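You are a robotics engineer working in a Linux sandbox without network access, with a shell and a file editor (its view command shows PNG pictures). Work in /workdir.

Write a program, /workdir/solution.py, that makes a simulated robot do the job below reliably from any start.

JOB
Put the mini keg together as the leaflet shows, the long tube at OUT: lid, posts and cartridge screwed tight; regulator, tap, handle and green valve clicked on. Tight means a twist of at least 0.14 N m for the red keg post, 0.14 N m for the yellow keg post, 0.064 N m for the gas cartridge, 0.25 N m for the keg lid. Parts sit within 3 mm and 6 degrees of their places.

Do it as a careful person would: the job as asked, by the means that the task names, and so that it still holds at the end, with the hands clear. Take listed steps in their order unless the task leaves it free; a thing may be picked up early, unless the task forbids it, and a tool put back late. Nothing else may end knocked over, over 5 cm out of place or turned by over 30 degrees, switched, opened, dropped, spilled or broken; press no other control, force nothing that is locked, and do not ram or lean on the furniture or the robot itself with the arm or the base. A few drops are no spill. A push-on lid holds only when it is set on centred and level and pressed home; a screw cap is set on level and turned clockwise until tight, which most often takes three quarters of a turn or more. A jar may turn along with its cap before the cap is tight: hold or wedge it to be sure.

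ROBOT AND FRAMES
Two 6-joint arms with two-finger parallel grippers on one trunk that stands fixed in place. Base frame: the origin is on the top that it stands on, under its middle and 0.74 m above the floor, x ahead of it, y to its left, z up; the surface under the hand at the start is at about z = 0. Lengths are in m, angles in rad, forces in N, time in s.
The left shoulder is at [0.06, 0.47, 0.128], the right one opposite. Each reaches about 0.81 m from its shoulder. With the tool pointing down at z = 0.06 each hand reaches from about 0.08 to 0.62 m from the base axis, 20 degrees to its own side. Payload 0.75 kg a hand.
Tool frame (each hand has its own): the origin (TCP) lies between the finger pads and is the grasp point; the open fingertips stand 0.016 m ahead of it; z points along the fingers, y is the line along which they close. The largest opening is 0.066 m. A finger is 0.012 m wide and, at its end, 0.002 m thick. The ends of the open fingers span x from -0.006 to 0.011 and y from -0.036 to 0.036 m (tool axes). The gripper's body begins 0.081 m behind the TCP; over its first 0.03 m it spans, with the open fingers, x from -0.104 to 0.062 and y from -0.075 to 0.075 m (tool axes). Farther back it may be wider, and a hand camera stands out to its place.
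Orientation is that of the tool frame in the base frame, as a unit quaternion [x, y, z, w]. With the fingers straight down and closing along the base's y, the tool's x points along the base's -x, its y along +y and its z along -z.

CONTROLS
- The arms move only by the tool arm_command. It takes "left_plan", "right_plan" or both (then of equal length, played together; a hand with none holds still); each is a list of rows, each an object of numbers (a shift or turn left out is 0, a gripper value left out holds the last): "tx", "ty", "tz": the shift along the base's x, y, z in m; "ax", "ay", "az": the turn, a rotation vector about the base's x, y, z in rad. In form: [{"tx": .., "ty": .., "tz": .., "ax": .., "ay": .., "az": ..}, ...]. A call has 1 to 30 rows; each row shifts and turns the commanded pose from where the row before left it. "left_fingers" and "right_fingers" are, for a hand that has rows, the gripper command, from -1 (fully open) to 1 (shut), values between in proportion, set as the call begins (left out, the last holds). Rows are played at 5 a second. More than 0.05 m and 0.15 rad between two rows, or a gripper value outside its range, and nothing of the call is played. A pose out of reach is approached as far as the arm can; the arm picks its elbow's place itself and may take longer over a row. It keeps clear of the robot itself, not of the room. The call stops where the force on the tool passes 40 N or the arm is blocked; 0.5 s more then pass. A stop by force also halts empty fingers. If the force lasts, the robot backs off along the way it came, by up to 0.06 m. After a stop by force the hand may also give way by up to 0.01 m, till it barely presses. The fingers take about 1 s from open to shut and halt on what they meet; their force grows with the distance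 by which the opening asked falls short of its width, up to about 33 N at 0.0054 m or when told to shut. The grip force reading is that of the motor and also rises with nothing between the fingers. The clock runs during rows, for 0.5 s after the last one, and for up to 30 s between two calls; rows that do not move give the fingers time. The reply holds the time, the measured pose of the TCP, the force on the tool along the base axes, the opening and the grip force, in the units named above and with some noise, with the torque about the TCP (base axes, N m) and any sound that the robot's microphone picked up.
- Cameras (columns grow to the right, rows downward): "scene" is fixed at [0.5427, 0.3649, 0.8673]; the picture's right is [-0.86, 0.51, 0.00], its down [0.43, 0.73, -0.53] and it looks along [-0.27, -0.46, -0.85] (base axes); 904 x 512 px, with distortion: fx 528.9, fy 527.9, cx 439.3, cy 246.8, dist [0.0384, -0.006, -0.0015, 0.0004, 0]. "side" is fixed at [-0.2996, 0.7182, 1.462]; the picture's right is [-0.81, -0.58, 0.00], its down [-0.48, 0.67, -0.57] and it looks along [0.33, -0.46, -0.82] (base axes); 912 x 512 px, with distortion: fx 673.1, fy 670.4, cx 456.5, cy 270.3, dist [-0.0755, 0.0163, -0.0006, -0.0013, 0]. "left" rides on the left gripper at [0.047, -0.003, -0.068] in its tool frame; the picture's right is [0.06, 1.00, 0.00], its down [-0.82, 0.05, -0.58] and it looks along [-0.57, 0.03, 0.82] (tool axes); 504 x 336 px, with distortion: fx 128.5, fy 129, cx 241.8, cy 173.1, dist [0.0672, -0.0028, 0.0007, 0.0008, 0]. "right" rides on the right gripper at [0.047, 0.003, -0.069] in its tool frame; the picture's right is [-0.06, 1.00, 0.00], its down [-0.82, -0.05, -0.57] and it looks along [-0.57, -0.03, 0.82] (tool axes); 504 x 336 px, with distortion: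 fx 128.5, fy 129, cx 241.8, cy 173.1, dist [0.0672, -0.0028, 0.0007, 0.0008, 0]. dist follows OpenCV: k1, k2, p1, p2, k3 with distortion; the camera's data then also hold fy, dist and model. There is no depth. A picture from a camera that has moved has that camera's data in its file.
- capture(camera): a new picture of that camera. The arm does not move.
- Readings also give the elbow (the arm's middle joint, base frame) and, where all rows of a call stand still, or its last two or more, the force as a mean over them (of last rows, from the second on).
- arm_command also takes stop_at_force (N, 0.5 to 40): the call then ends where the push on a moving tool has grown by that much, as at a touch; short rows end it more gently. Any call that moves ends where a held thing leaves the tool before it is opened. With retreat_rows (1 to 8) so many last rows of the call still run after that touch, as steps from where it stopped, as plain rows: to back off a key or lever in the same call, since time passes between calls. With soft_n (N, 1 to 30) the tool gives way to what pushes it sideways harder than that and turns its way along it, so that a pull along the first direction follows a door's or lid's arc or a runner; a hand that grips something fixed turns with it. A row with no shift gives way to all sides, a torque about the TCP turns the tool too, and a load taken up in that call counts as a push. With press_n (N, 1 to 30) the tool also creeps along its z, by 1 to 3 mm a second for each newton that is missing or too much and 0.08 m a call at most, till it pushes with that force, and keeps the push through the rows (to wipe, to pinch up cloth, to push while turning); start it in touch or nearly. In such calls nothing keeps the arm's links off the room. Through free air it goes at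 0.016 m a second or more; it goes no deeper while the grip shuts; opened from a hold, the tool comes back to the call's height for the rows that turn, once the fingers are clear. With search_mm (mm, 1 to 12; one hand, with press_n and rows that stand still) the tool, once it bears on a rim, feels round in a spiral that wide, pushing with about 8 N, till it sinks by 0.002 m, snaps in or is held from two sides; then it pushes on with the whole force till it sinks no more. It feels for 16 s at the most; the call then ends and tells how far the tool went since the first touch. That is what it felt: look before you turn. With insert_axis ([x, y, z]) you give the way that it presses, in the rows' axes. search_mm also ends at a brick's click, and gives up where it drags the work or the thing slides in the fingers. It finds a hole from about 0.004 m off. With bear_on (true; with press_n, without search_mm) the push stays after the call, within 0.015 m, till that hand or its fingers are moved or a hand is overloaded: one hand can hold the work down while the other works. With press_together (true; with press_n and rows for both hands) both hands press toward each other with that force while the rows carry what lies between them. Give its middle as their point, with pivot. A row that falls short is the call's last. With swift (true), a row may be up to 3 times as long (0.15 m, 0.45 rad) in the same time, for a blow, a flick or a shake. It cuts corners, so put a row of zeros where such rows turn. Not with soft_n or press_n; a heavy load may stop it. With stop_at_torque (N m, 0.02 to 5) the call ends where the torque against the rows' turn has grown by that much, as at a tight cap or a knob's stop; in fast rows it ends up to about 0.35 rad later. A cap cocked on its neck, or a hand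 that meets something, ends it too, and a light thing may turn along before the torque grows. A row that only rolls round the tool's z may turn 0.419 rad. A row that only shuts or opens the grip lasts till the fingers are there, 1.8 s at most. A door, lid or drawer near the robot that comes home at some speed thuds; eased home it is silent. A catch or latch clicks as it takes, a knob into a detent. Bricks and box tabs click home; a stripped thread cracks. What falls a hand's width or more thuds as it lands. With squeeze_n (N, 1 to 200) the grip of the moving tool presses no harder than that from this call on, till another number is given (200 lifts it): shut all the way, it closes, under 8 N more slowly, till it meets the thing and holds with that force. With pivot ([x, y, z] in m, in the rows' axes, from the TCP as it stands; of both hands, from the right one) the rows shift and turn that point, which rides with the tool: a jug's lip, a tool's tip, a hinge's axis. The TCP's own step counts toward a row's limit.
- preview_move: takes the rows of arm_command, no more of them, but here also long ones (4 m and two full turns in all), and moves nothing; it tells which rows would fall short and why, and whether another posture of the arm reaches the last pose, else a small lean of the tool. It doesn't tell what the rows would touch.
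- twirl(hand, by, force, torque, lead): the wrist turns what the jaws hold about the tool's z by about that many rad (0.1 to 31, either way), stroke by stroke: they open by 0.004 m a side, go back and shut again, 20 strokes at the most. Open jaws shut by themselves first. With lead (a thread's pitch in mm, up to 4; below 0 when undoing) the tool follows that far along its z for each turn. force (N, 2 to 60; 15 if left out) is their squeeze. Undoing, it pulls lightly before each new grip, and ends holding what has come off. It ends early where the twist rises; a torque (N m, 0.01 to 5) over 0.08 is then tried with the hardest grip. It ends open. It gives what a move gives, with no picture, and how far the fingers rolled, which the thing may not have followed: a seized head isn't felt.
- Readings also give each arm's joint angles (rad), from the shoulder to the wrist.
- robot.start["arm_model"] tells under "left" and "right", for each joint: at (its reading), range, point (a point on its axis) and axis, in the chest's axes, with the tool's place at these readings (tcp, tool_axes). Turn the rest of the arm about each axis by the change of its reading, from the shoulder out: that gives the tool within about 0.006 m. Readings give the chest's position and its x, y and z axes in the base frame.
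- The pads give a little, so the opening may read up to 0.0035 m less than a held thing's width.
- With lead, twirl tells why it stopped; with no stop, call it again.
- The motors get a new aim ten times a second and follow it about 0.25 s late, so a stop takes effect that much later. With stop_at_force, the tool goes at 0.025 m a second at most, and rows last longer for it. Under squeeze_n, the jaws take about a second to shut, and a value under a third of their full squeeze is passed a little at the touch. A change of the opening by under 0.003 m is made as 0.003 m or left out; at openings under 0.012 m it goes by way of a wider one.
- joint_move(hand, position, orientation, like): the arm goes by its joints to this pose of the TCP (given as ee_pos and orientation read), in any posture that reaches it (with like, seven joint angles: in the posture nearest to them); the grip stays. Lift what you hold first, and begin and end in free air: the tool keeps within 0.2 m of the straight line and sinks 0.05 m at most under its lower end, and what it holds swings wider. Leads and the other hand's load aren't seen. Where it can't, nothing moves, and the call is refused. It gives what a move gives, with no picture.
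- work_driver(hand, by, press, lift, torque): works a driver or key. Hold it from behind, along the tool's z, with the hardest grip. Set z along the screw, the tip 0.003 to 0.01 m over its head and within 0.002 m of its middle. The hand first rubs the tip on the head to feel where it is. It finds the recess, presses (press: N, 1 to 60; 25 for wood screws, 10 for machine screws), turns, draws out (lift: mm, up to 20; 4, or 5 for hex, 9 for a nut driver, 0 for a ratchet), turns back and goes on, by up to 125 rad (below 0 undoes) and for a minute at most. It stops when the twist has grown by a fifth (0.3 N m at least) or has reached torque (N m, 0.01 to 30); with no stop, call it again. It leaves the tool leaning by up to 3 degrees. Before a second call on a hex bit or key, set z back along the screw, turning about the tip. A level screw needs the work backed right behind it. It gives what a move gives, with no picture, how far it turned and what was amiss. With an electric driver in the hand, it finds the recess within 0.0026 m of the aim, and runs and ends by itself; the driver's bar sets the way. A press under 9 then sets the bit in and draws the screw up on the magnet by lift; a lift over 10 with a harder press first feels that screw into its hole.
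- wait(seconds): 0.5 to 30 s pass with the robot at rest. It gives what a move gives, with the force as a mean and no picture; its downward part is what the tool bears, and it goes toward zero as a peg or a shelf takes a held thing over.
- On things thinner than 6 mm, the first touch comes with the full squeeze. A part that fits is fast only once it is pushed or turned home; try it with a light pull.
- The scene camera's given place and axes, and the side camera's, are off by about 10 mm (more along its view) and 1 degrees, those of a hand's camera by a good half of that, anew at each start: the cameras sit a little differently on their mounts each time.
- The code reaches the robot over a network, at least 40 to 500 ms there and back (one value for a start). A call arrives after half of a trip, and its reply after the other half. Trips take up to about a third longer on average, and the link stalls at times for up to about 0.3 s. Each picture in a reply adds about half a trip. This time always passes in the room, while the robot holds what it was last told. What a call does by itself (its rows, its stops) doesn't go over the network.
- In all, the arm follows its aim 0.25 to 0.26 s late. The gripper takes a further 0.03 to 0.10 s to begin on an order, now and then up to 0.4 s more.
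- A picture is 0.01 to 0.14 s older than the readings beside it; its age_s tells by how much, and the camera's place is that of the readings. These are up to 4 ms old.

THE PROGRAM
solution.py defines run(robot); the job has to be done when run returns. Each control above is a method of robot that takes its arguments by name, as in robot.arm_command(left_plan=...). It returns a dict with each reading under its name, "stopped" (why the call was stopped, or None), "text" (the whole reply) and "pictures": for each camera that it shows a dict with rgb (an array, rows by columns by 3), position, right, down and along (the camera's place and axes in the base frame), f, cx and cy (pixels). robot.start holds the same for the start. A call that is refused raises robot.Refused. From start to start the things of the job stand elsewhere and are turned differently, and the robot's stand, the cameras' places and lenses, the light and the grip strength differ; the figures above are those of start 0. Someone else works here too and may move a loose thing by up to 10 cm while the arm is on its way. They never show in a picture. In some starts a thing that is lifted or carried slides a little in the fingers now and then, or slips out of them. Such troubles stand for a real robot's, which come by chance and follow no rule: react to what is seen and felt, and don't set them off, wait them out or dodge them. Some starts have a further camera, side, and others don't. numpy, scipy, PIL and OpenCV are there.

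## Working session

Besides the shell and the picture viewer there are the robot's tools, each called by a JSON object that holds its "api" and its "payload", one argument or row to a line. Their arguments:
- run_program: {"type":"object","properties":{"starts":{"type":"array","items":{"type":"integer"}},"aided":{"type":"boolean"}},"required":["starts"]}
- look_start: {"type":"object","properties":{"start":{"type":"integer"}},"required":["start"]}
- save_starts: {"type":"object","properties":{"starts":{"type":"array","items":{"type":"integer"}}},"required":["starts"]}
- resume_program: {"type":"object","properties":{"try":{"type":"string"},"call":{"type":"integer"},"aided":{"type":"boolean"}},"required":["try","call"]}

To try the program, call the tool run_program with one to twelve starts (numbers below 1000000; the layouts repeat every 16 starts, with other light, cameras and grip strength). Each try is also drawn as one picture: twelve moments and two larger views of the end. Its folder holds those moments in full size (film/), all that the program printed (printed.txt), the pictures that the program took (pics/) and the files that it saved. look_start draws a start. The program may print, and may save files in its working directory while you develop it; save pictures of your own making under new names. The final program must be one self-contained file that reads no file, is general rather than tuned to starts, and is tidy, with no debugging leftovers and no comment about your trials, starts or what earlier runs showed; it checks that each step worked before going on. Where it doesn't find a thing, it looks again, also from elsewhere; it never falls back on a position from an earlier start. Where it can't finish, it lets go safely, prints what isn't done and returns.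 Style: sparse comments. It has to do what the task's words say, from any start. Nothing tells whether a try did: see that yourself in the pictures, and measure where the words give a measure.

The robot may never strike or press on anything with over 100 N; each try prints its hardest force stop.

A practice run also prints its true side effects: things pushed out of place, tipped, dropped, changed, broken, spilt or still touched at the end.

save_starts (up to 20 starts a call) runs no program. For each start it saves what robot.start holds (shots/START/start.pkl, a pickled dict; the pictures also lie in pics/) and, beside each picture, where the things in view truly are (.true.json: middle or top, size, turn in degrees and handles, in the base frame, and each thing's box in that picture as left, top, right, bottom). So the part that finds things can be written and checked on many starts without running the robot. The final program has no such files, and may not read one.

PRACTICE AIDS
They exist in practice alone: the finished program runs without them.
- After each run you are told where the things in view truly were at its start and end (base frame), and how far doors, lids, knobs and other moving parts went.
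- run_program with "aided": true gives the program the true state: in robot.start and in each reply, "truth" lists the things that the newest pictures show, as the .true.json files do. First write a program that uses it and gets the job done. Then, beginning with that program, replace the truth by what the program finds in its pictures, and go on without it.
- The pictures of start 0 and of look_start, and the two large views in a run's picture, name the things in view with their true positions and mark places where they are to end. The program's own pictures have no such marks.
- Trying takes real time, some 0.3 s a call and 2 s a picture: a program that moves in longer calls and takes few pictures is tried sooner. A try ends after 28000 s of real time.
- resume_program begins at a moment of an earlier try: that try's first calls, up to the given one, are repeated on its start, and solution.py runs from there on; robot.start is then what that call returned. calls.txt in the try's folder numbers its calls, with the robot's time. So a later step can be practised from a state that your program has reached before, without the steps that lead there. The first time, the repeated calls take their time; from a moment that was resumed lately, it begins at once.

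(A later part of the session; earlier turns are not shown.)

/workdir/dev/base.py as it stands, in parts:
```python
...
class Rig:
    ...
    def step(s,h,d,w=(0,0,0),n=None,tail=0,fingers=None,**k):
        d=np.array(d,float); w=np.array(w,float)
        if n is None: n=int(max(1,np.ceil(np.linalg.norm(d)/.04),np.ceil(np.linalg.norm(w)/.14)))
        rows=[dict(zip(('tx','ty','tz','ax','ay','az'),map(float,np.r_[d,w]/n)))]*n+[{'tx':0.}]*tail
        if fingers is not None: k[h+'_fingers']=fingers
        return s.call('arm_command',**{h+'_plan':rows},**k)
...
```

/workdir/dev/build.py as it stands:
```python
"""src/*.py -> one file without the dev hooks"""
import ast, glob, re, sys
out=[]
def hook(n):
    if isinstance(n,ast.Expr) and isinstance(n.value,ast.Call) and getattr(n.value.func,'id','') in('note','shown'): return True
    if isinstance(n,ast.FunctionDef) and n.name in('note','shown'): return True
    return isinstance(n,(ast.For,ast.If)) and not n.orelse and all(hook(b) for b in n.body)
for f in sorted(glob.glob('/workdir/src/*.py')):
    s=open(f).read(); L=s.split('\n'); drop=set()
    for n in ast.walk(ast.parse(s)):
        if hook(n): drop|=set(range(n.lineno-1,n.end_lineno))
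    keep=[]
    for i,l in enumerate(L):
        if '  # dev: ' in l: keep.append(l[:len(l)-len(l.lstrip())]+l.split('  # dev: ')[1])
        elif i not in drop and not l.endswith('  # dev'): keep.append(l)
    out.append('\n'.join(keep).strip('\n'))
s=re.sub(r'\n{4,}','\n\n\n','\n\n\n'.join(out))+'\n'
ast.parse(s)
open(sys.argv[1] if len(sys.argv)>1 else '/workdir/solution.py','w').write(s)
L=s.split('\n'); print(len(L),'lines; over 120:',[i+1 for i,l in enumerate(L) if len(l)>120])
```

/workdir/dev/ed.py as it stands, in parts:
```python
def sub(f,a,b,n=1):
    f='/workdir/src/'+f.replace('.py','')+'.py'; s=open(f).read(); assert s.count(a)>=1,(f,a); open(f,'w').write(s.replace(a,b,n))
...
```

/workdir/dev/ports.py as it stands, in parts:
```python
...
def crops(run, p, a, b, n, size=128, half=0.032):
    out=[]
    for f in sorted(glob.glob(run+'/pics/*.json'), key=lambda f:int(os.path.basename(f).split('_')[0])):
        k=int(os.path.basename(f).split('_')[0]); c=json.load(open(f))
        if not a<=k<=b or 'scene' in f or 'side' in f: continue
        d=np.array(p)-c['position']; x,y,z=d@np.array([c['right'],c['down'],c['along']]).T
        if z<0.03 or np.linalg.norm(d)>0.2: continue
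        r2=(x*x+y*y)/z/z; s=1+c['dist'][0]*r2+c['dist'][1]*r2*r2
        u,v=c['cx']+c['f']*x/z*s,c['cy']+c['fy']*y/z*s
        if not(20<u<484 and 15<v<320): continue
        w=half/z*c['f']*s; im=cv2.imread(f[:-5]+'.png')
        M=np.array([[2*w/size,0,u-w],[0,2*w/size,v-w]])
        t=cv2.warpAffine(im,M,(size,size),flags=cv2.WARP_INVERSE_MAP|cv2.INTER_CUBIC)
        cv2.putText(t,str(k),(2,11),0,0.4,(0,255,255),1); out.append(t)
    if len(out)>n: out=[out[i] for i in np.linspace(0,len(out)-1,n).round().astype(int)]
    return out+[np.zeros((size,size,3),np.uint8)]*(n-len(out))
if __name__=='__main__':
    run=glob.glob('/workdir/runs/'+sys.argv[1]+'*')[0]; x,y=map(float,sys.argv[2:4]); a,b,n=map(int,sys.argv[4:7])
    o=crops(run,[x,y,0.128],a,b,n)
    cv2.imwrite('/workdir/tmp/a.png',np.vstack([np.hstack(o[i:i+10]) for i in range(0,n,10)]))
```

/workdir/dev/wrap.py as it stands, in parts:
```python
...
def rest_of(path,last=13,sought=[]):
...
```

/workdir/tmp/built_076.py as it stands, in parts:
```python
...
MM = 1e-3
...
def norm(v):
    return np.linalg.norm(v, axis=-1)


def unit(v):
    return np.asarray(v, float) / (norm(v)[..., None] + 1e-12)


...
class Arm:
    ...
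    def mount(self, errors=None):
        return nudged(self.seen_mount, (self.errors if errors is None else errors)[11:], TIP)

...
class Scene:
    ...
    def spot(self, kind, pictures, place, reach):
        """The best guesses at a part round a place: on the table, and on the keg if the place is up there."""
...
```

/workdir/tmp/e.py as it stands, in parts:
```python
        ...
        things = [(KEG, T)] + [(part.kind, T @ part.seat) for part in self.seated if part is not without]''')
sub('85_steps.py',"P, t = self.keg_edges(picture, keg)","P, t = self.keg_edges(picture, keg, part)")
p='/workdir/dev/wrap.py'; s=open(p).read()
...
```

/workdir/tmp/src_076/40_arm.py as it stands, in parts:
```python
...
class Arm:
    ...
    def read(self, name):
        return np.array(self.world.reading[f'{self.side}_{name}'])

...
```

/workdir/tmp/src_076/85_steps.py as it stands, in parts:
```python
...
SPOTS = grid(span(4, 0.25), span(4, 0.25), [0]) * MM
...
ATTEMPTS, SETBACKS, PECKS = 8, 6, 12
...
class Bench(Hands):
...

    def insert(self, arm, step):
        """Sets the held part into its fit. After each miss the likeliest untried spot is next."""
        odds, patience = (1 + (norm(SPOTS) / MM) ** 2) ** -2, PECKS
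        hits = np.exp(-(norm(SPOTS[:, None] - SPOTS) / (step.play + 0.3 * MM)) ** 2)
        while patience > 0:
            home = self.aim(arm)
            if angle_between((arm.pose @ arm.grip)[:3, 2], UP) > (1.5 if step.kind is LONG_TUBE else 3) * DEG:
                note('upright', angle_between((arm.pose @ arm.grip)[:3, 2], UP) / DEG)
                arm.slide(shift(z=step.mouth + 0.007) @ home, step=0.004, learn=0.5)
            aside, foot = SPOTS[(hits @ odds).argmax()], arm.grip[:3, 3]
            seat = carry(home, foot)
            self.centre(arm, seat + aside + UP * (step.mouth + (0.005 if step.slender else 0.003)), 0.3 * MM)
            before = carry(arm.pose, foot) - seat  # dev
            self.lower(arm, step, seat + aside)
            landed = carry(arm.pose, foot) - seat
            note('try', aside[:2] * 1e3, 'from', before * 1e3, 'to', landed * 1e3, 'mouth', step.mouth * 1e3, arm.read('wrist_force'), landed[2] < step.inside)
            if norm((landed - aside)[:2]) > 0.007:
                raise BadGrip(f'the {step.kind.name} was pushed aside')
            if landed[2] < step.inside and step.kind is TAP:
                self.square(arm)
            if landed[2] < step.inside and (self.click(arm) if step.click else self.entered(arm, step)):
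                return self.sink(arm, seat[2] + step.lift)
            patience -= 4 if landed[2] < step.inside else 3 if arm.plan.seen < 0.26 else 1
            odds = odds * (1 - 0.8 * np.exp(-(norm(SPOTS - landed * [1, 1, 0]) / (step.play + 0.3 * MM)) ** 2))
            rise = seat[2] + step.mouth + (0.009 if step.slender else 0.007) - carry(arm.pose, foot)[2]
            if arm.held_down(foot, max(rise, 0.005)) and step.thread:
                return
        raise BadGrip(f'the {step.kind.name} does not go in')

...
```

```bash
cd /workdir && python - <<'E'
import sys; sys.path.insert(0,'dev')
from ed import *
sub('85_steps.py','''    def insert(self, arm, step):
        """Sets the held part into its fit. After each miss the likeliest untried spot is next."""
        odds, patience = (1 + (norm(SPOTS) / MM) ** 2) ** -2, PECKS
''','''    def first_odds(self, arm, step):
        """How likely the fit is to be at each spot.

        The long tube hides its port from its own hand, so that is least sure along the other hand's view."""
        spots = SPOTS
        if step.kind is LONG_TUBE and self.witness:
            way = (self.witness.pose @ self.witness.mount() - arm.pose @ arm.grip)[:3, 3]
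            sight = unit(way * [1, 1, 0])
            spots = SPOTS - 0.6 * np.outer(SPOTS @ sight, sight)
        return (1 + (norm(spots) / MM) ** 2) ** -2

    def insert(self, arm, step):
        """Sets the held part into its fit. After each miss the likeliest untried spot is next."""
        odds, patience = self.first_odds(arm, step), PECKS
''')
E
grep SAVED runs/078_start148/log.txt; for r in 064_start99 064_start101 062_start85 066_start105; do echo $r $(grep "SAVED 4" runs/$r/log.txt); done
cat > solution.py <<'E'
import sys; sys.path.insert(0,'/workdir/dev')
from wrap import *
run=rest_of('078_start148/state4.pkl',5)
E
```

```text
 179 SAVED 0 t 425.30
 219 SAVED 1 t 492.80
 321 SAVED 2 t 665.70
 425 SAVED 3 t 847.90
 475 SAVED 4 t 918.90
 884 SAVED 5 t 1360.90
064_start99 427 SAVED 4 t 817.30
064_start101 460 SAVED 4 t 882.40
062_start85 392 SAVED 4 t 788.80
066_start105 416 SAVED 4 t 909.80
```

{"api": "resume_program", "payload": {
  "try": "078_start148",
  "call": 475,
  "aided": true
}}

```text
start 148: the program ran to its end; ended at 1141 s after 207 calls; force stops 1, the hardest at 42 N; side effects: none; picture: runs/079_start148/film.png
truly, at the start (base frame, m): mini keg middle [0.275, -0.119, 0.063], turned -89.0 degrees; short dip tube middle [0.265, 0.059, 0.018], turned 92.0 degrees; long dip tube middle [0.422, 0.062, 0.057], turned -94.0 degrees; poppet valve middle [0.348, 0.068, 0.013], turned 28.0 degrees; poppet valve middle [0.355, -0.274, 0.013], turned 34.0 degrees; lid gasket middle [0.419, -0.117, 0.003], turned -6.0 degrees; keg lid middle [0.276, -0.36, 0.007], turned 94.0 degrees; relief valve middle [0.471, -0.145, 0.009], turned -13.0 degrees; red keg post middle [0.287, 0.012, 0.017], turned -77.0 degrees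; yellow keg post middle [0.129, -0.141, 0.013], turned -153.0 degrees; gas regulator middle [0.537, 0.115, 0.014], turned -112.0 degrees; tap coupler middle [0.173, -0.357, 0.01], turned -161.0 degrees; tap handle middle [0.296, -0.453, 0.011], turned 177.0 degrees; gas cartridge middle [0.128, -0.037, 0.009], turned 179.0 degrees; pear brew jar middle [0.432, 0.532, 0.061], turned -90.0 degrees; red plug middle [0.381, 0.431, 0.007], turned -180.0 degrees
truly, at the end (base frame, m): mini keg middle [0.276, -0.124, 0.063], turned -90.0 degrees; short dip tube middle [0.277, -0.066, 0.108], turned 83.0 degrees; long dip tube middle [0.276, -0.182, 0.073], turned -14.0 degrees; poppet valve middle [0.348, 0.068, 0.013], turned 28.0 degrees; poppet valve middle [0.355, -0.274, 0.013], turned 34.0 degrees; lid gasket middle [0.276, -0.125, 0.115], turned 35.0 degrees; keg lid middle [0.276, -0.124, 0.125], turned -99.0 degrees; relief valve middle [0.276, -0.123, 0.137], turned 163.0 degrees; red keg post middle [0.339, -0.004, 0.017], turned -77.0 degrees; yellow keg post middle [0.129, -0.141, 0.013], turned -153.0 degrees; gas regulator middle [0.537, 0.115, 0.014], turned -112.0 degrees; tap coupler middle [0.173, -0.357, 0.01], turned -161.0 degrees; tap handle middle [0.296, -0.453, 0.011], turned 177.0 degrees; gas cartridge middle [0.128, -0.037, 0.009], turned 179.0 degrees; pear brew jar middle [0.432, 0.532, 0.061], turned -90.0 degrees; white plug middle [0.309, 0.431, 0.006], turned -180.0 degrees
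```

```bash
cd /workdir && grep -v -E " (keg|touch|room|load|fit) " runs/079_start148/log.txt | cut -c1-200 | head -40
```

```text
 475 ==== long tube right cost 1.66 lean -37.50 depth 8.00 at [0.0 -0.0 84.0] yaw 150.00
 484 shut 6.40 7.60 33.00
 487 watch 4.83 [47.1 129.4 116.0] 49.07
 521 try [0.0 0.0] from [-1.3 -0.8 108.2] to [-1.2 0.4 102.8] mouth 104.00 [-4.7 -2.7 6.8] False
 541 try [0.2 0.0] from [-0.6 -0.2 109.7] to [-0.6 0.7 105.9] mouth 104.00 [-1.8 -1.0 5.0] False
 557 try [0.0 -0.8] from [0.0 0.5 107.9] to [0.0 -0.8 105.7] mouth 104.00 [-1.4 -2.4 4.5] False
 579 try [0.8 1.2] from [0.7 1.7 108.4] to [0.9 1.8 105.7] mouth 104.00 [-2.0 -2.0 7.7] False
 603 try [-0.8 -1.8] from [-0.4 -1.8 107.4] to [-0.4 -0.7 105.4] mouth 104.00 [-0.9 -1.9 7.4] False
 620 try [-0.8 -2.3] from [-0.5 -1.1 109.8] to [-1.5 -2.7 103.7] mouth 104.00 [-0.9 -0.2 2.3] False
 637 try [0.8 0.8] from [0.9 0.8 109.6] to [0.7 0.5 105.4] mouth 104.00 [1.7 0.7 7.0] False
 663 try [-0.5 -2.0] from [-0.7 -2.8 108.9] to [-2.4 -1.9 92.3] mouth 104.00 [-1.5 -0.1 2.9] True
 665 IN seen [-2.7 -2.5 92.1]
 666 sink 15.15 [-0.7 0.0 -15.3] [5.0 3.3 1.0]
 667 sink 30.30 [0.0 0.3 -31.8] [0.9 -0.2 1.0]
 668 sink 45.45 [-0.0 -0.0 -45.0] [1.0 1.2 1.4]
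 669 sink 60.60 [0.4 0.6 -60.8] [1.1 0.3 4.0]
 674 flange 0.90 0.38 [-1.8 -3.6 0.0]
 674 SAVED 5 t 1125.90
```

```bash
cd /workdir && python dev/build.py && cp solution.py tmp/built_080.py && diff tmp/built_076.py solution.py; grep -n -E "note\(|shown\(|truth|open\(|# dev|pickle|import " solution.py; python -c "
import importlib.util as u; s=u.spec_from_file_location('s','solution.py'); m=u.module_from_spec(s); s.loader.exec_module(m); print(m.run)"
```

```text
2663 lines; over 120: []
2350a2351,2361
>     def first_odds(self, arm, step):
>         """How likely the fit is to be at each spot.
> 
>         The long tube hides its port from its own hand, so that is least sure along the other hand's view."""
>         spots = SPOTS
>         if step.kind is LONG_TUBE and self.witness:
>             way = (self.witness.pose @ self.witness.mount() - arm.pose @ arm.grip)[:3, 3]
>             sight = unit(way * [1, 1, 0])
>             spots = SPOTS - 0.6 * np.outer(SPOTS @ sight, sight)
>         return (1 + (norm(spots) / MM) ** 2) ** -2
> 
2353c2364
<         odds, patience = (1 + (norm(SPOTS) / MM) ** 2) ** -2, PECKS
---
>         odds, patience = self.first_odds(arm, step), PECKS
2:import collections
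3:import functools
4:import itertools
6:import cv2
7:import numpy as np
8:from scipy.spatial import ConvexHull
<function run at 0x7fb4a1eed3a0>
```

{"api": "run_program", "payload": {
  "starts": [157,158,159,160,161,162,163,164,165,166],
  "aided": false
}}

```text
start 157: the program ran to its end; ended at 2310 s after 1240 calls; force stops 0; side effects: none; picture: runs/080_start157/film.png
truly, at the start (base frame, m): mini keg middle [0.318, -0.063, 0.063], turned -95.0 degrees; short dip tube middle [0.283, 0.162, 0.018], turned 46.0 degrees; long dip tube middle [0.401, 0.218, 0.057], turned -76.0 degrees; poppet valve middle [0.233, 0.094, 0.013], turned -20.0 degrees; poppet valve middle [0.446, -0.078, 0.013], turned -179.0 degrees; lid gasket middle [0.248, -0.366, 0.003], turned 140.0 degrees; keg lid middle [0.249, -0.274, 0.007], turned -65.0 degrees; relief valve middle [0.242, -0.377, 0.01], turned 9.0 degrees; red keg post middle [0.303, 0.072, 0.013], turned 150.0 degrees; yellow keg post middle [0.115, -0.102, 0.013], turned 20.0 degrees; gas regulator middle [0.161, 0.046, 0.014], turned 111.0 degrees; tap coupler middle [0.527, -0.349, 0.01], turned -15.0 degrees; tap handle middle [0.131, -0.243, 0.011], turned 114.0 degrees; gas cartridge middle [0.212, 0.235, 0.009], turned -64.0 degrees; pear brew jar middle [0.432, 0.582, 0.061], turned -90.0 degrees; red plug middle [0.381, 0.481, 0.007], turned -180.0 degrees
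truly, at the end (base frame, m): mini keg middle [0.319, -0.062, 0.063], turned -95.0 degrees; short dip tube middle [0.324, -0.005, 0.108], turned -174.0 degrees; long dip tube middle [0.314, -0.12, 0.073], turned 137.0 degrees; poppet valve middle [0.323, -0.005, 0.132], turned 5.0 degrees; poppet valve middle [0.314, -0.12, 0.132], turned 101.0 degrees; lid gasket middle [0.318, -0.063, 0.115], turned -32.0 degrees; keg lid middle [0.319, -0.062, 0.125], turned -59.0 degrees; relief valve middle [0.319, -0.062, 0.137], turned -153.0 degrees; red keg post middle [0.324, -0.005, 0.129], turned 159.0 degrees; yellow keg post middle [0.314, -0.12, 0.129], turned -35.0 degrees; gas regulator middle [0.32, -0.004, 0.152], turned -95.0 degrees; tap coupler middle [0.296, -0.118, 0.149], turned -97.0 degrees; tap handle middle [0.314, -0.12, 0.183], turned 167.0 degrees; gas cartridge middle [0.324, -0.005, 0.191], turned 178.0 degrees; white lead middle [0.329, 0.384, 0.003]; pear brew jar middle [0.432, 0.582, 0.061], turned -90.0 degrees

start 158: the program ran to its end; ended at 1965 s after 903 calls; force stops 0; side effects: none; picture: runs/080_start158/film.png
truly, at the start (base frame, m): mini keg middle [0.359, -0.065, 0.063], turned -94.0 degrees; short dip tube middle [0.385, 0.188, 0.018], turned 47.0 degrees; long dip tube middle [0.418, 0.199, 0.057], turned -82.0 degrees; poppet valve middle [0.301, 0.254, 0.013], turned -11.0 degrees; poppet valve middle [0.482, -0.076, 0.013], turned -92.0 degrees; lid gasket middle [0.387, -0.244, 0.003], turned 150.0 degrees; keg lid middle [0.417, -0.41, 0.007], turned -178.0 degrees; relief valve middle [0.221, -0.036, 0.009], turned 94.0 degrees; red keg post middle [0.297, 0.07, 0.013], turned 15.0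 degrees; yellow keg post middle [0.197, -0.254, 0.013], turned -88.0 degrees; gas regulator middle [0.166, -0.016, 0.014], turned -99.0 degrees; tap coupler middle [0.227, -0.395, 0.01], turned 11.0 degrees; tap handle middle [0.225, -0.163, 0.011], turned 84.0 degrees; gas cartridge middle [0.308, 0.135, 0.009], turned -114.0 degrees; cartridge block middle [0.268, 0.15, 0.015], turned -90.0 degrees; tube block middle [0.425, 0.146, 0.011], turned -82.0 degrees
truly, at the end (base frame, m): mini keg middle [0.359, -0.065, 0.063], turned -94.0 degrees; short dip tube middle [0.363, -0.007, 0.108], turned 160.0 degrees; long dip tube middle [0.406, 0.167, 0.057], turned -63.0 degrees; poppet valve middle [0.301, 0.254, 0.013], turned -11.0 degrees; poppet valve middle [0.482, -0.076, 0.013], turned -92.0 degrees; lid gasket middle [0.358, -0.065, 0.115], turned 10.0 degrees; keg lid middle [0.359, -0.065, 0.125], turned -144.0 degrees; relief valve middle [0.359, -0.065, 0.136], turned 116.0 degrees; red keg post middle [0.297, 0.07, 0.013], turned 15.0 degrees; yellow keg post middle [0.197, -0.254, 0.013], turned -88.0 degrees; gas regulator middle [0.166, -0.016, 0.014], turned -99.0 degrees; tap coupler middle [0.227, -0.395, 0.01], turned 11.0 degrees; tap handle middle [0.225, -0.163, 0.011], turned 84.0 degrees; gas cartridge middle [0.308, 0.135, 0.009], turned -114.0 degrees; white plug middle [0.359, 0.481, 0.006], turned -180.0 degrees; white lead middle [0.379, 0.384, 0.003]
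Stopped: the long tube is not where it was.
Not done: long tube, poppet, poppet, red post, yellow post, regulator, tap, cartridge, handle

start 159: the program ran to its end; ended at 2493 s after 1206 calls; force stops 0; side effects: none; picture: runs/080_start159/film.png
truly, at the start (base frame, m): mini keg middle [0.248, -0.072, 0.063], turned -92.0 degrees; short dip tube middle [0.46, 0.155, 0.018], turned -142.0 degrees; long dip tube middle [0.398, 0.204, 0.057], turned -90.0 degrees; poppet valve middle [0.18, 0.23, 0.013], turned -83.0 degrees; poppet valve middle [0.308, 0.172, 0.013], turned 102.0 degrees; lid gasket middle [0.353, -0.227, 0.003], turned 103.0 degrees; keg lid middle [0.164, -0.278, 0.007], turned -158.0 degrees; relief valve middle [0.454, -0.123, 0.009], turned 18.0 degrees; red keg post middle [0.183, 0.049, 0.013], turned 3.0 degrees; yellow keg post middle [0.27, -0.271, 0.013], turned 22.0 degrees; gas regulator middle [0.304, 0.116, 0.014], turned 133.0 degrees; tap coupler middle [0.387, -0.317, 0.01], turned -138.0 degrees; tap handle middle [0.393, -0.037, 0.011], turned -9.0 degrees; gas cartridge middle [0.142, 0.104, 0.009], turned -169.0 degrees; pear brew jar middle [0.432, 0.582, 0.061], turned -90.0 degrees; white plug middle [0.309, 0.481, 0.006], turned 180.0 degrees
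truly, at the end (base frame, m): mini keg middle [0.25, -0.072, 0.063], turned -92.0 degrees; short dip tube middle [0.252, -0.015, 0.108], turned 133.0 degrees; long dip tube middle [0.248, -0.13, 0.073], turned 126.0 degrees; poppet valve middle [0.252, -0.015, 0.132], turned 47.0 degrees; poppet valve middle [0.248, -0.13, 0.132], turned 147.0 degrees; lid gasket middle [0.25, -0.073, 0.115], turned -79.0 degrees; keg lid middle [0.25, -0.072, 0.125], turned 46.0 degrees; relief valve middle [0.25, -0.072, 0.136], turned -48.0 degrees; red keg post middle [0.252, -0.014, 0.129], turned -143.0 degrees; yellow keg post middle [0.247, -0.13, 0.129], turned -52.0 degrees; gas regulator middle [0.249, -0.014, 0.152], turned -90.0 degrees; tap coupler middle [0.23, -0.129, 0.149], turned -93.0 degrees; tap handle middle [0.247, -0.13, 0.183], turned -148.0 degrees; gas cartridge middle [0.252, -0.014, 0.191], turned 41.0 degrees; white lead middle [0.329, 0.384, 0.003]; white plug middle [0.309, 0.481, 0.006], turned 180.0 degrees

start 160: the program ran to its end; ended at 2347 s after 1250 calls; force stops 0; side effects: none; picture: runs/080_start160/film.png
truly, at the start (base frame, m): mini keg middle [0.326, -0.062, 0.063], turned -90.0 degrees; short dip tube middle [0.519, 0.19, 0.018], turned -118.0 degrees; long dip tube middle [0.419, 0.212, 0.057], turned -100.0 degrees; poppet valve middle [0.361, 0.274, 0.013], turned -21.0 degrees; poppet valve middle [0.138, 0.19, 0.013], turned 131.0 degrees; lid gasket middle [0.328, -0.399, 0.003], turned 13.0 degrees; keg lid middle [0.258, -0.274, 0.007], turned 99.0 degrees; relief valve middle [0.459, -0.069, 0.009], turned 28.0 degrees; red keg post middle [0.312, 0.104, 0.013], turned -96.0 degrees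; yellow keg post middle [0.283, -0.196, 0.013], turned 162.0 degrees; gas regulator middle [0.173, 0.004, 0.014], turned 138.0 degrees; tap coupler middle [0.175, -0.093, 0.01], turned -13.0 degrees; tap handle middle [0.356, -0.291, 0.011], turned -148.0 degrees; gas cartridge middle [0.253, 0.101, 0.036], turned -80.0 degrees; cartridge block middle [0.253, 0.101, 0.015], turned -80.0 degrees; valve block middle [0.428, -0.2, 0.008], turned -90.0 degrees
truly, at the end (base frame, m): mini keg middle [0.325, -0.062, 0.063], turned -90.0 degrees; short dip tube middle [0.325, -0.004, 0.108], turned -103.0 degrees; long dip tube middle [0.326, -0.12, 0.073], turned -13.0 degrees; poppet valve middle [0.325, -0.004, 0.132], turned 83.0 degrees; poppet valve middle [0.326, -0.12, 0.132], turned 101.0 degrees; lid gasket middle [0.326, -0.062, 0.115], turned -46.0 degrees; keg lid middle [0.325, -0.062, 0.125], turned 110.0 degrees; relief valve middle [0.325, -0.062, 0.136], turned -55.0 degrees; red keg post middle [0.325, -0.004, 0.129], turned 68.0 degrees; yellow keg post middle [0.326, -0.12, 0.129], turned -118.0 degrees; gas regulator middle [0.321, -0.004, 0.152], turned -88.0 degrees; tap coupler middle [0.308, -0.12, 0.149], turned -89.0 degrees; tap handle middle [0.326, -0.12, 0.183], turned -45.0 degrees; gas cartridge middle [0.325, -0.004, 0.191], turned -64.0 degrees; white lead middle [0.329, 0.384, 0.003]; white plug middle [0.309, 0.481, 0.006], turned 180.0 degrees

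start 161: the program ran to its end; ended at 2235 s after 1221 calls; force stops 0; side effects: none; picture: runs/080_start161/film.png
truly, at the start (base frame, m): mini keg middle [0.416, -0.153, 0.063], turned -97.0 degrees; short dip tube middle [0.435, 0.191, 0.018], turned 60.0 degrees; long dip tube middle [0.455, 0.121, 0.057], turned -88.0 degrees; poppet valve middle [0.391, 0.016, 0.013], turned 36.0 degrees; poppet valve middle [0.236, -0.015, 0.013], turned -91.0 degrees; lid gasket middle [0.25, -0.453, 0.003], turned 3.0 degrees; keg lid middle [0.427, -0.377, 0.007], turned -68.0 degrees; relief valve middle [0.236, -0.357, 0.009], turned 27.0 degrees; red keg post middle [0.332, 0.032, 0.013], turned -79.0 degrees; yellow keg post middle [0.264, -0.262, 0.013], turned 52.0 degrees; gas regulator middle [0.144, -0.169, 0.014], turned 154.0 degrees; tap coupler middle [0.487, -0.52, 0.01], turned 20.0 degrees; tap handle middle [0.268, -0.125, 0.011], turned -136.0 degrees; gas cartridge middle [0.325, 0.113, 0.036], turned -60.0 degrees; pear brew jar middle [0.482, 0.482, 0.061], turned -90.0 degrees; white plug middle [0.359, 0.381, 0.006], turned -180.0 degrees
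truly, at the end (base frame, m): mini keg middle [0.416, -0.153, 0.063], turned -97.0 degrees; short dip tube middle [0.423, -0.096, 0.108], turned 132.0 degrees; long dip tube middle [0.409, -0.211, 0.073], turned -10.0 degrees; poppet valve middle [0.423, -0.095, 0.132], turned 90.0 degrees; poppet valve middle [0.41, -0.211, 0.132], turned -127.0 degrees; lid gasket middle [0.416, -0.154, 0.115], turned -138.0 degrees; keg lid middle [0.416, -0.153, 0.125], turned -43.0 degrees; relief valve middle [0.416, -0.153, 0.136], turned -51.0 degrees; red keg post middle [0.423, -0.096, 0.129], turned 161.0 degrees; yellow keg post middle [0.409, -0.211, 0.129], turned -119.0 degrees; gas regulator middle [0.419, -0.095, 0.152], turned -98.0 degrees; tap coupler middle [0.392, -0.21, 0.149], turned -95.0 degrees; tap handle middle [0.409, -0.211, 0.183], turned -165.0 degrees; gas cartridge middle [0.422, -0.096, 0.191], turned -81.0 degrees; pear brew jar middle [0.482, 0.482, 0.061], turned -90.0 degrees; white plug middle [0.359, 0.381, 0.006], turned -180.0 degrees

start 162: the program ran to its end; ended at 2053 s after 1186 calls; force stops 0; side effects: none; picture: runs/080_start162/film.png
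truly, at the start (base frame, m): mini keg middle [0.327, -0.052, 0.063], turned -87.0 degrees; short dip tube middle [0.402, 0.2, 0.022], turned -95.0 degrees; long dip tube middle [0.405, 0.236, 0.057], turned -95.0 degrees; poppet valve middle [0.484, 0.227, 0.013], turned -59.0 degrees; poppet valve middle [0.417, 0.299, 0.013], turned -62.0 degrees; lid gasket middle [0.131, -0.066, 0.003], turned 152.0 degrees; keg lid middle [0.212, -0.377, 0.007], turned 72.0 degrees; relief valve middle [0.165, -0.061, 0.01], turned 6.0 degrees; red keg post middle [0.314, 0.124, 0.013], turned -9.0 degrees; yellow keg post middle [0.218, -0.297, 0.013], turned -42.0 degrees; gas regulator middle [0.286, 0.196, 0.014], turned 42.0 degrees; tap coupler middle [0.448, -0.326, 0.01], turned 19.0 degrees; tap handle middle [0.181, -0.199, 0.011], turned -108.0 degrees; gas cartridge middle [0.11, 0.173, 0.009], turned 35.0 degrees; pear brew jar middle [0.432, 0.582, 0.061], turned -90.0 degrees; white plug middle [0.309, 0.481, 0.006], turned 180.0 degrees
truly, at the end (base frame, m): mini keg middle [0.327, -0.054, 0.063], turned -89.0 degrees; short dip tube middle [0.325, 0.004, 0.108], turned 102.0 degrees; long dip tube middle [0.328, -0.112, 0.073], turned 126.0 degrees; poppet valve middle [0.328, -0.111, 0.132], turned -13.0 degrees; poppet valve middle [0.325, 0.004, 0.132], turned 120.0 degrees; lid gasket middle [0.326, -0.054, 0.115], turned 137.0 degrees; keg lid middle [0.327, -0.054, 0.125], turned -45.0 degrees; relief valve middle [0.326, -0.054, 0.137], turned -139.0 degrees; red keg post middle [0.325, 0.004, 0.129], turned 47.0 degrees; yellow keg post middle [0.328, -0.112, 0.129], turned -43.0 degrees; gas regulator middle [0.322, 0.004, 0.152], turned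 -89.0 degrees; tap coupler middle [0.311, -0.112, 0.149], turned -90.0 degrees; tap handle middle [0.328, -0.112, 0.183], turned 137.0 degrees; gas cartridge middle [0.325, 0.004, 0.191], turned -179.0 degrees; white plug middle [0.309, 0.481, 0.006], turned 180.0 degrees; white plug middle [0.349, 0.481, 0.006], turned -180.0 degrees

start 163: the program ran to its end; ended at 2052 s after 1150 calls; force stops 0; side effects: none; picture: runs/080_start163/film.png
truly, at the start (base frame, m): mini keg middle [0.317, -0.113, 0.063], turned -94.0 degrees; short dip tube middle [0.28, 0.11, 0.018], turned 163.0 degrees; long dip tube middle [0.432, 0.136, 0.057], turned -103.0 degrees; poppet valve middle [0.466, -0.128, 0.013], turned -83.0 degrees; poppet valve middle [0.186, -0.099, 0.013], turned 108.0 degrees; lid gasket middle [0.206, -0.301, 0.003], turned 92.0 degrees; keg lid middle [0.16, -0.206, 0.007], turned 101.0 degrees; relief valve middle [0.457, -0.027, 0.009], turned 93.0 degrees; red keg post middle [0.226, 0.022, 0.013], turned -103.0 degrees; yellow keg post middle [0.226, -0.238, 0.017], turned -84.0 degrees; gas regulator middle [0.308, 0.17, 0.014], turned 111.0 degrees; tap coupler middle [0.384, -0.427, 0.01], turned 64.0 degrees; tap handle middle [0.307, -0.278, 0.011], turned -15.0 degrees; gas cartridge middle [0.13, 0.068, 0.009], turned -84.0 degrees; pear brew jar middle [0.432, 0.532, 0.061], turned -90.0 degrees; white plug middle [0.309, 0.431, 0.006], turned -180.0 degrees
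truly, at the end (base frame, m): mini keg middle [0.316, -0.115, 0.063], turned -94.0 degrees; short dip tube middle [0.32, -0.057, 0.108], turned -48.0 degrees; long dip tube middle [0.312, -0.173, 0.073], turned -4.0 degrees; lid gasket middle [0.316, -0.114, 0.115], turned 179.0 degrees; keg lid middle [0.316, -0.115, 0.125], turned 92.0 degrees; relief valve middle [0.316, -0.115, 0.136], turned 145.0 degrees; red keg post middle [0.321, -0.057, 0.129], turned 142.0 degrees; yellow keg post middle [0.312, -0.173, 0.129], turned 112.0 degrees; gas regulator middle [0.317, -0.057, 0.152], turned -93.0 degrees; tap coupler middle [0.295, -0.171, 0.149], turned -96.0 degrees; tap handle middle [0.312, -0.173, 0.183], turned -129.0 degrees; gas cartridge middle [0.321, -0.057, 0.191], turned 71.0 degrees; pear brew jar middle [0.432, 0.532, 0.061], turned -90.0 degrees; white plug middle [0.309, 0.431, 0.006], turned -180.0 degrees; white plug middle [0.349, 0.431, 0.006], turned -180.0 degrees; red plug middle [0.381, 0.431, 0.007], turned -180.0 degrees

start 164: the program ran to its end; ended at 2200 s after 1241 calls; force stops 0; side effects: none; picture: runs/080_start164/film.png
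truly, at the start (base frame, m): mini keg middle [0.275, -0.119, 0.063], turned -89.0 degrees; short dip tube middle [0.265, 0.059, 0.018], turned 92.0 degrees; long dip tube middle [0.422, 0.062, 0.057], turned -94.0 degrees; poppet valve middle [0.348, 0.068, 0.013], turned 28.0 degrees; poppet valve middle [0.355, -0.274, 0.013], turned 34.0 degrees; lid gasket middle [0.419, -0.117, 0.003], turned -6.0 degrees; keg lid middle [0.276, -0.36, 0.007], turned 94.0 degrees; relief valve middle [0.471, -0.145, 0.009], turned -13.0 degrees; red keg post middle [0.287, 0.012, 0.017], turned -77.0 degrees; yellow keg post middle [0.129, -0.141, 0.013], turned -153.0 degrees; gas regulator middle [0.537, 0.115, 0.014], turned -112.0 degrees; tap coupler middle [0.173, -0.357, 0.01], turned -161.0 degrees; tap handle middle [0.296, -0.453, 0.011], turned 177.0 degrees; gas cartridge middle [0.128, -0.037, 0.009], turned 179.0 degrees; pear brew jar middle [0.432, 0.532, 0.061], turned -90.0 degrees; red plug middle [0.381, 0.431, 0.007], turned -180.0 degrees
truly, at the end (base frame, m): mini keg middle [0.272, -0.121, 0.063], turned -87.0 degrees; short dip tube middle [0.27, -0.063, 0.108], turned 89.0 degrees; long dip tube middle [0.275, -0.179, 0.073], turned -79.0 degrees; poppet valve middle [0.27, -0.063, 0.132], turned 30.0 degrees; poppet valve middle [0.275, -0.178, 0.132], turned 51.0 degrees; lid gasket middle [0.273, -0.121, 0.115], turned 42.0 degrees; keg lid middle [0.272, -0.121, 0.125], turned -78.0 degrees; relief valve middle [0.272, -0.121, 0.136], turned -128.0 degrees; red keg post middle [0.27, -0.063, 0.129], turned -51.0 degrees; yellow keg post middle [0.275, -0.179, 0.129], turned -27.0 degrees; gas regulator middle [0.266, -0.063, 0.152],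 turned -86.0 degrees; tap coupler middle [0.258, -0.179, 0.149], turned -88.0 degrees; tap handle middle [0.275, -0.179, 0.183], turned -118.0 degrees; gas cartridge middle [0.27, -0.063, 0.191], turned 93.0 degrees; pear brew jar middle [0.432, 0.532, 0.061], turned -90.0 degrees; white plug middle [0.309, 0.431, 0.006], turned -180.0 degrees

start 165: the program ran to its end; ended at 2046 s after 1169 calls; force stops 0; side effects: none; picture: runs/080_start165/film.png
truly, at the start (base frame, m): mini keg middle [0.29, -0.089, 0.063], turned -89.0 degrees; short dip tube middle [0.46, 0.174, 0.018], turned 94.0 degrees; long dip tube middle [0.398, 0.198, 0.057], turned -93.0 degrees; poppet valve middle [0.149, 0.125, 0.013], turned 27.0 degrees; poppet valve middle [0.471, 0.05, 0.013], turned -68.0 degrees; lid gasket middle [0.108, -0.062, 0.003], turned 71.0 degrees; keg lid middle [0.359, -0.278, 0.007], turned -23.0 degrees; relief valve middle [0.33, -0.394, 0.009], turned 99.0 degrees; red keg post middle [0.308, 0.065, 0.013], turned -126.0 degrees; yellow keg post middle [0.14, -0.176, 0.013], turned -102.0 degrees; gas regulator middle [0.228, 0.071, 0.014], turned -120.0 degrees; tap coupler middle [0.182, -0.318, 0.01], turned -8.0 degrees; tap handle middle [0.443, -0.097, 0.011], turned -3.0 degrees; gas cartridge middle [0.153, 0.051, 0.036], turned -123.0 degrees; tube block middle [0.395, 0.144, 0.011], turned -93.0 degrees; keg leaflet middle [0.587, -0.06, 0.133], turned -90.0 degrees
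truly, at the end (base frame, m): mini keg middle [0.289, -0.089, 0.063], turned -89.0 degrees; short dip tube middle [0.288, -0.032, 0.108], turned 150.0 degrees; long dip tube middle [0.29, -0.147, 0.073], turned 136.0 degrees; poppet valve middle [0.288, -0.032, 0.132], turned 28.0 degrees; poppet valve middle [0.29, -0.147, 0.132], turned -53.0 degrees; lid gasket middle [0.289, -0.09, 0.115], turned 120.0 degrees; keg lid middle [0.289, -0.089, 0.125], turned 5.0 degrees; relief valve middle [0.289, -0.089, 0.137], turned -24.0 degrees; red keg post middle [0.288, -0.031, 0.129], turned 43.0 degrees; yellow keg post middle [0.29, -0.147, 0.129], turned -23.0 degrees; gas regulator middle [0.284, -0.031, 0.152], turned -88.0 degrees; tap coupler middle [0.273, -0.148, 0.149], turned -89.0 degrees; tap handle middle [0.29, -0.147, 0.183], turned -98.0 degrees; gas cartridge middle [0.288, -0.031, 0.191], turned -151.0 degrees; white lead middle [0.329, 0.384, 0.003]; white plug middle [0.309, 0.481, 0.006], turned -180.0 degrees

start 166: the program ran to its end; ended at 2152 s after 1182 calls; force stops 0; side effects: none; picture: runs/080_start166/film.png
truly, at the start (base frame, m): mini keg middle [0.349, -0.107, 0.063], turned -88.0 degrees; short dip tube middle [0.303, 0.155, 0.018], turned -27.0 degrees; long dip tube middle [0.455, 0.134, 0.057], turned -91.0 degrees; poppet valve middle [0.223, 0.139, 0.013], turned 0.0 degrees; poppet valve middle [0.492, -0.205, 0.013], turned 148.0 degrees; lid gasket middle [0.522, -0.428, 0.003], turned -64.0 degrees; keg lid middle [0.342, -0.308, 0.007], turned 9.0 degrees; relief valve middle [0.395, -0.435, 0.009], turned 71.0 degrees; red keg post middle [0.363, 0.064, 0.013], turned 130.0 degrees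; yellow keg post middle [0.176, -0.19, 0.013], turned 10.0 degrees; gas regulator middle [0.2, -0.115, 0.014], turned -63.0 degrees; tap coupler middle [0.256, -0.387, 0.01], turned -140.0 degrees; tap handle middle [0.423, -0.33, 0.011], turned -46.0 degrees; gas cartridge middle [0.152, -0.023, 0.009], turned -37.0 degrees; pear brew jar middle [0.482, 0.532, 0.061], turned -90.0 degrees; white plug middle [0.399, 0.431, 0.006], turned -180.0 degrees
truly, at the end (base frame, m): mini keg middle [0.348, -0.107, 0.063], turned -89.0 degrees; short dip tube middle [0.347, -0.05, 0.108], turned -175.0 degrees; long dip tube middle [0.35, -0.165, 0.073], turned 7.0 degrees; poppet valve middle [0.347, -0.049, 0.132], turned -89.0 degrees; poppet valve middle [0.349, -0.165, 0.132], turned 163.0 degrees; lid gasket middle [0.348, -0.107, 0.115], turned -141.0 degrees; keg lid middle [0.348, -0.107, 0.125], turned 29.0 degrees; relief valve middle [0.348, -0.107, 0.136], turned -48.0 degrees; red keg post middle [0.347, -0.049, 0.129], turned 153.0 degrees; yellow keg post middle [0.35, -0.165, 0.129], turned -43.0 degrees; gas regulator middle [0.344, -0.049, 0.152], turned -87.0 degrees; tap coupler middle [0.332, -0.166, 0.149], turned -88.0 degrees; tap handle middle [0.35, -0.165, 0.183], turned -119.0 degrees; gas cartridge middle [0.347, -0.049, 0.191], turned 166.0 degrees; pear brew jar middle [0.482, 0.532, 0.061], turned -90.0 degrees; red plug middle [0.431, 0.431, 0.007], turned -180.0 degrees
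```

```bash
cd /workdir; python - <<'E'
import sys; sys.path.insert(0,'dev')
from ports import *
import ports,re
src=open('dev/ports.py').read().replace('np.linalg.norm(d)>0.2','np.linalg.norm(d)>0.34'); g={'__name__':'x'}; exec(src,g)
o=g['crops']('runs/080_start158',[0.415,0.16,0.04],0,903,48,160,0.11)
cv2.imwrite('tmp/a.png',np.vstack([np.hstack(o[i:i+8]) for i in range(0,48,8)]))
E
```

```text
(no output)
```

View /workdir/tmp/a.png

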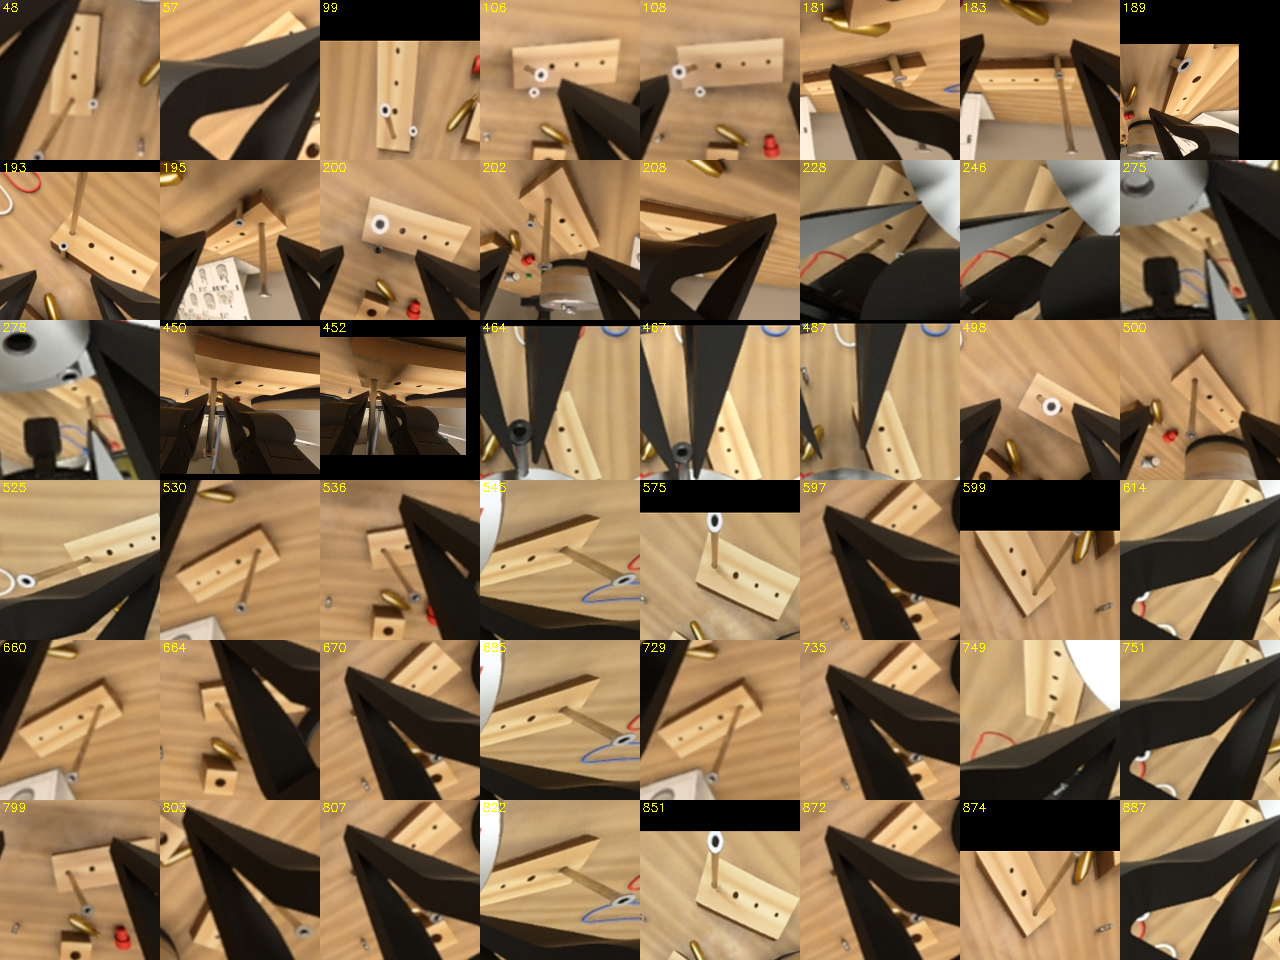

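View /workdir/runs/080_start158/film.png

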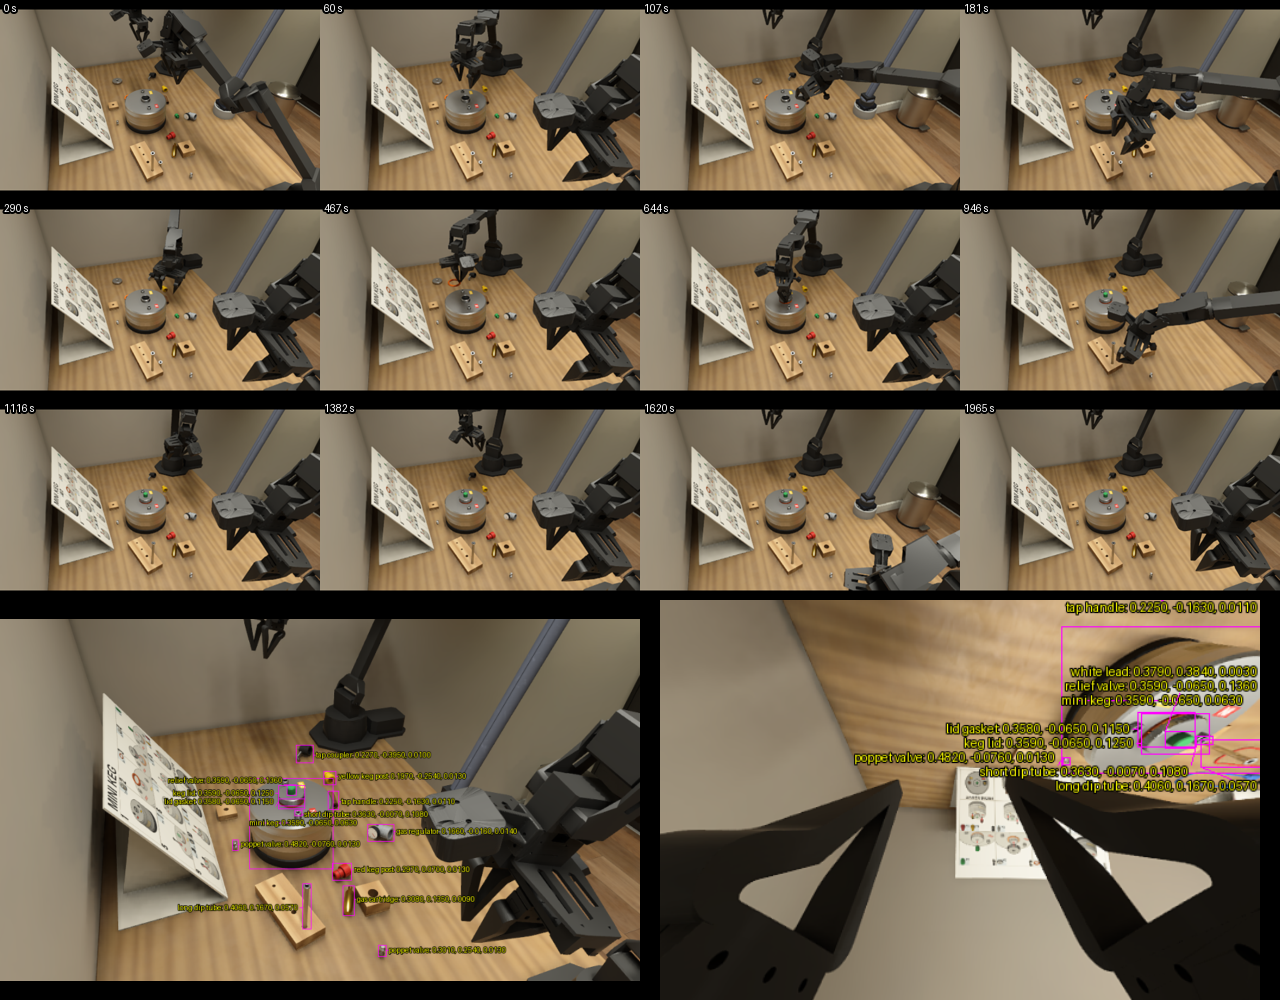

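```bash
cd /workdir; cmp solution.py tmp/built_080.py && echo same; ls src; wc -l src/*.py solution.py
```

```text
same
00_geometry.py
10_vision.py
20_hand.py
30_kinds.py
40_arm.py
50_find.py
55_parts.py
60_survey.py
65_scene.py
70_plan.py
80_handle.py
85_steps.py
90_run.py
   118 src/00_geometry.py
   305 src/10_vision.py
   127 src/20_hand.py
   171 src/30_kinds.py
   429 src/40_arm.py
   131 src/50_find.py
   254 src/55_parts.py
   137 src/60_survey.py
   174 src/65_scene.py
   204 src/70_plan.py
   184 src/80_handle.py
   427 src/85_steps.py
    38 src/90_run.py
  2662 solution.py
  5361 total
```

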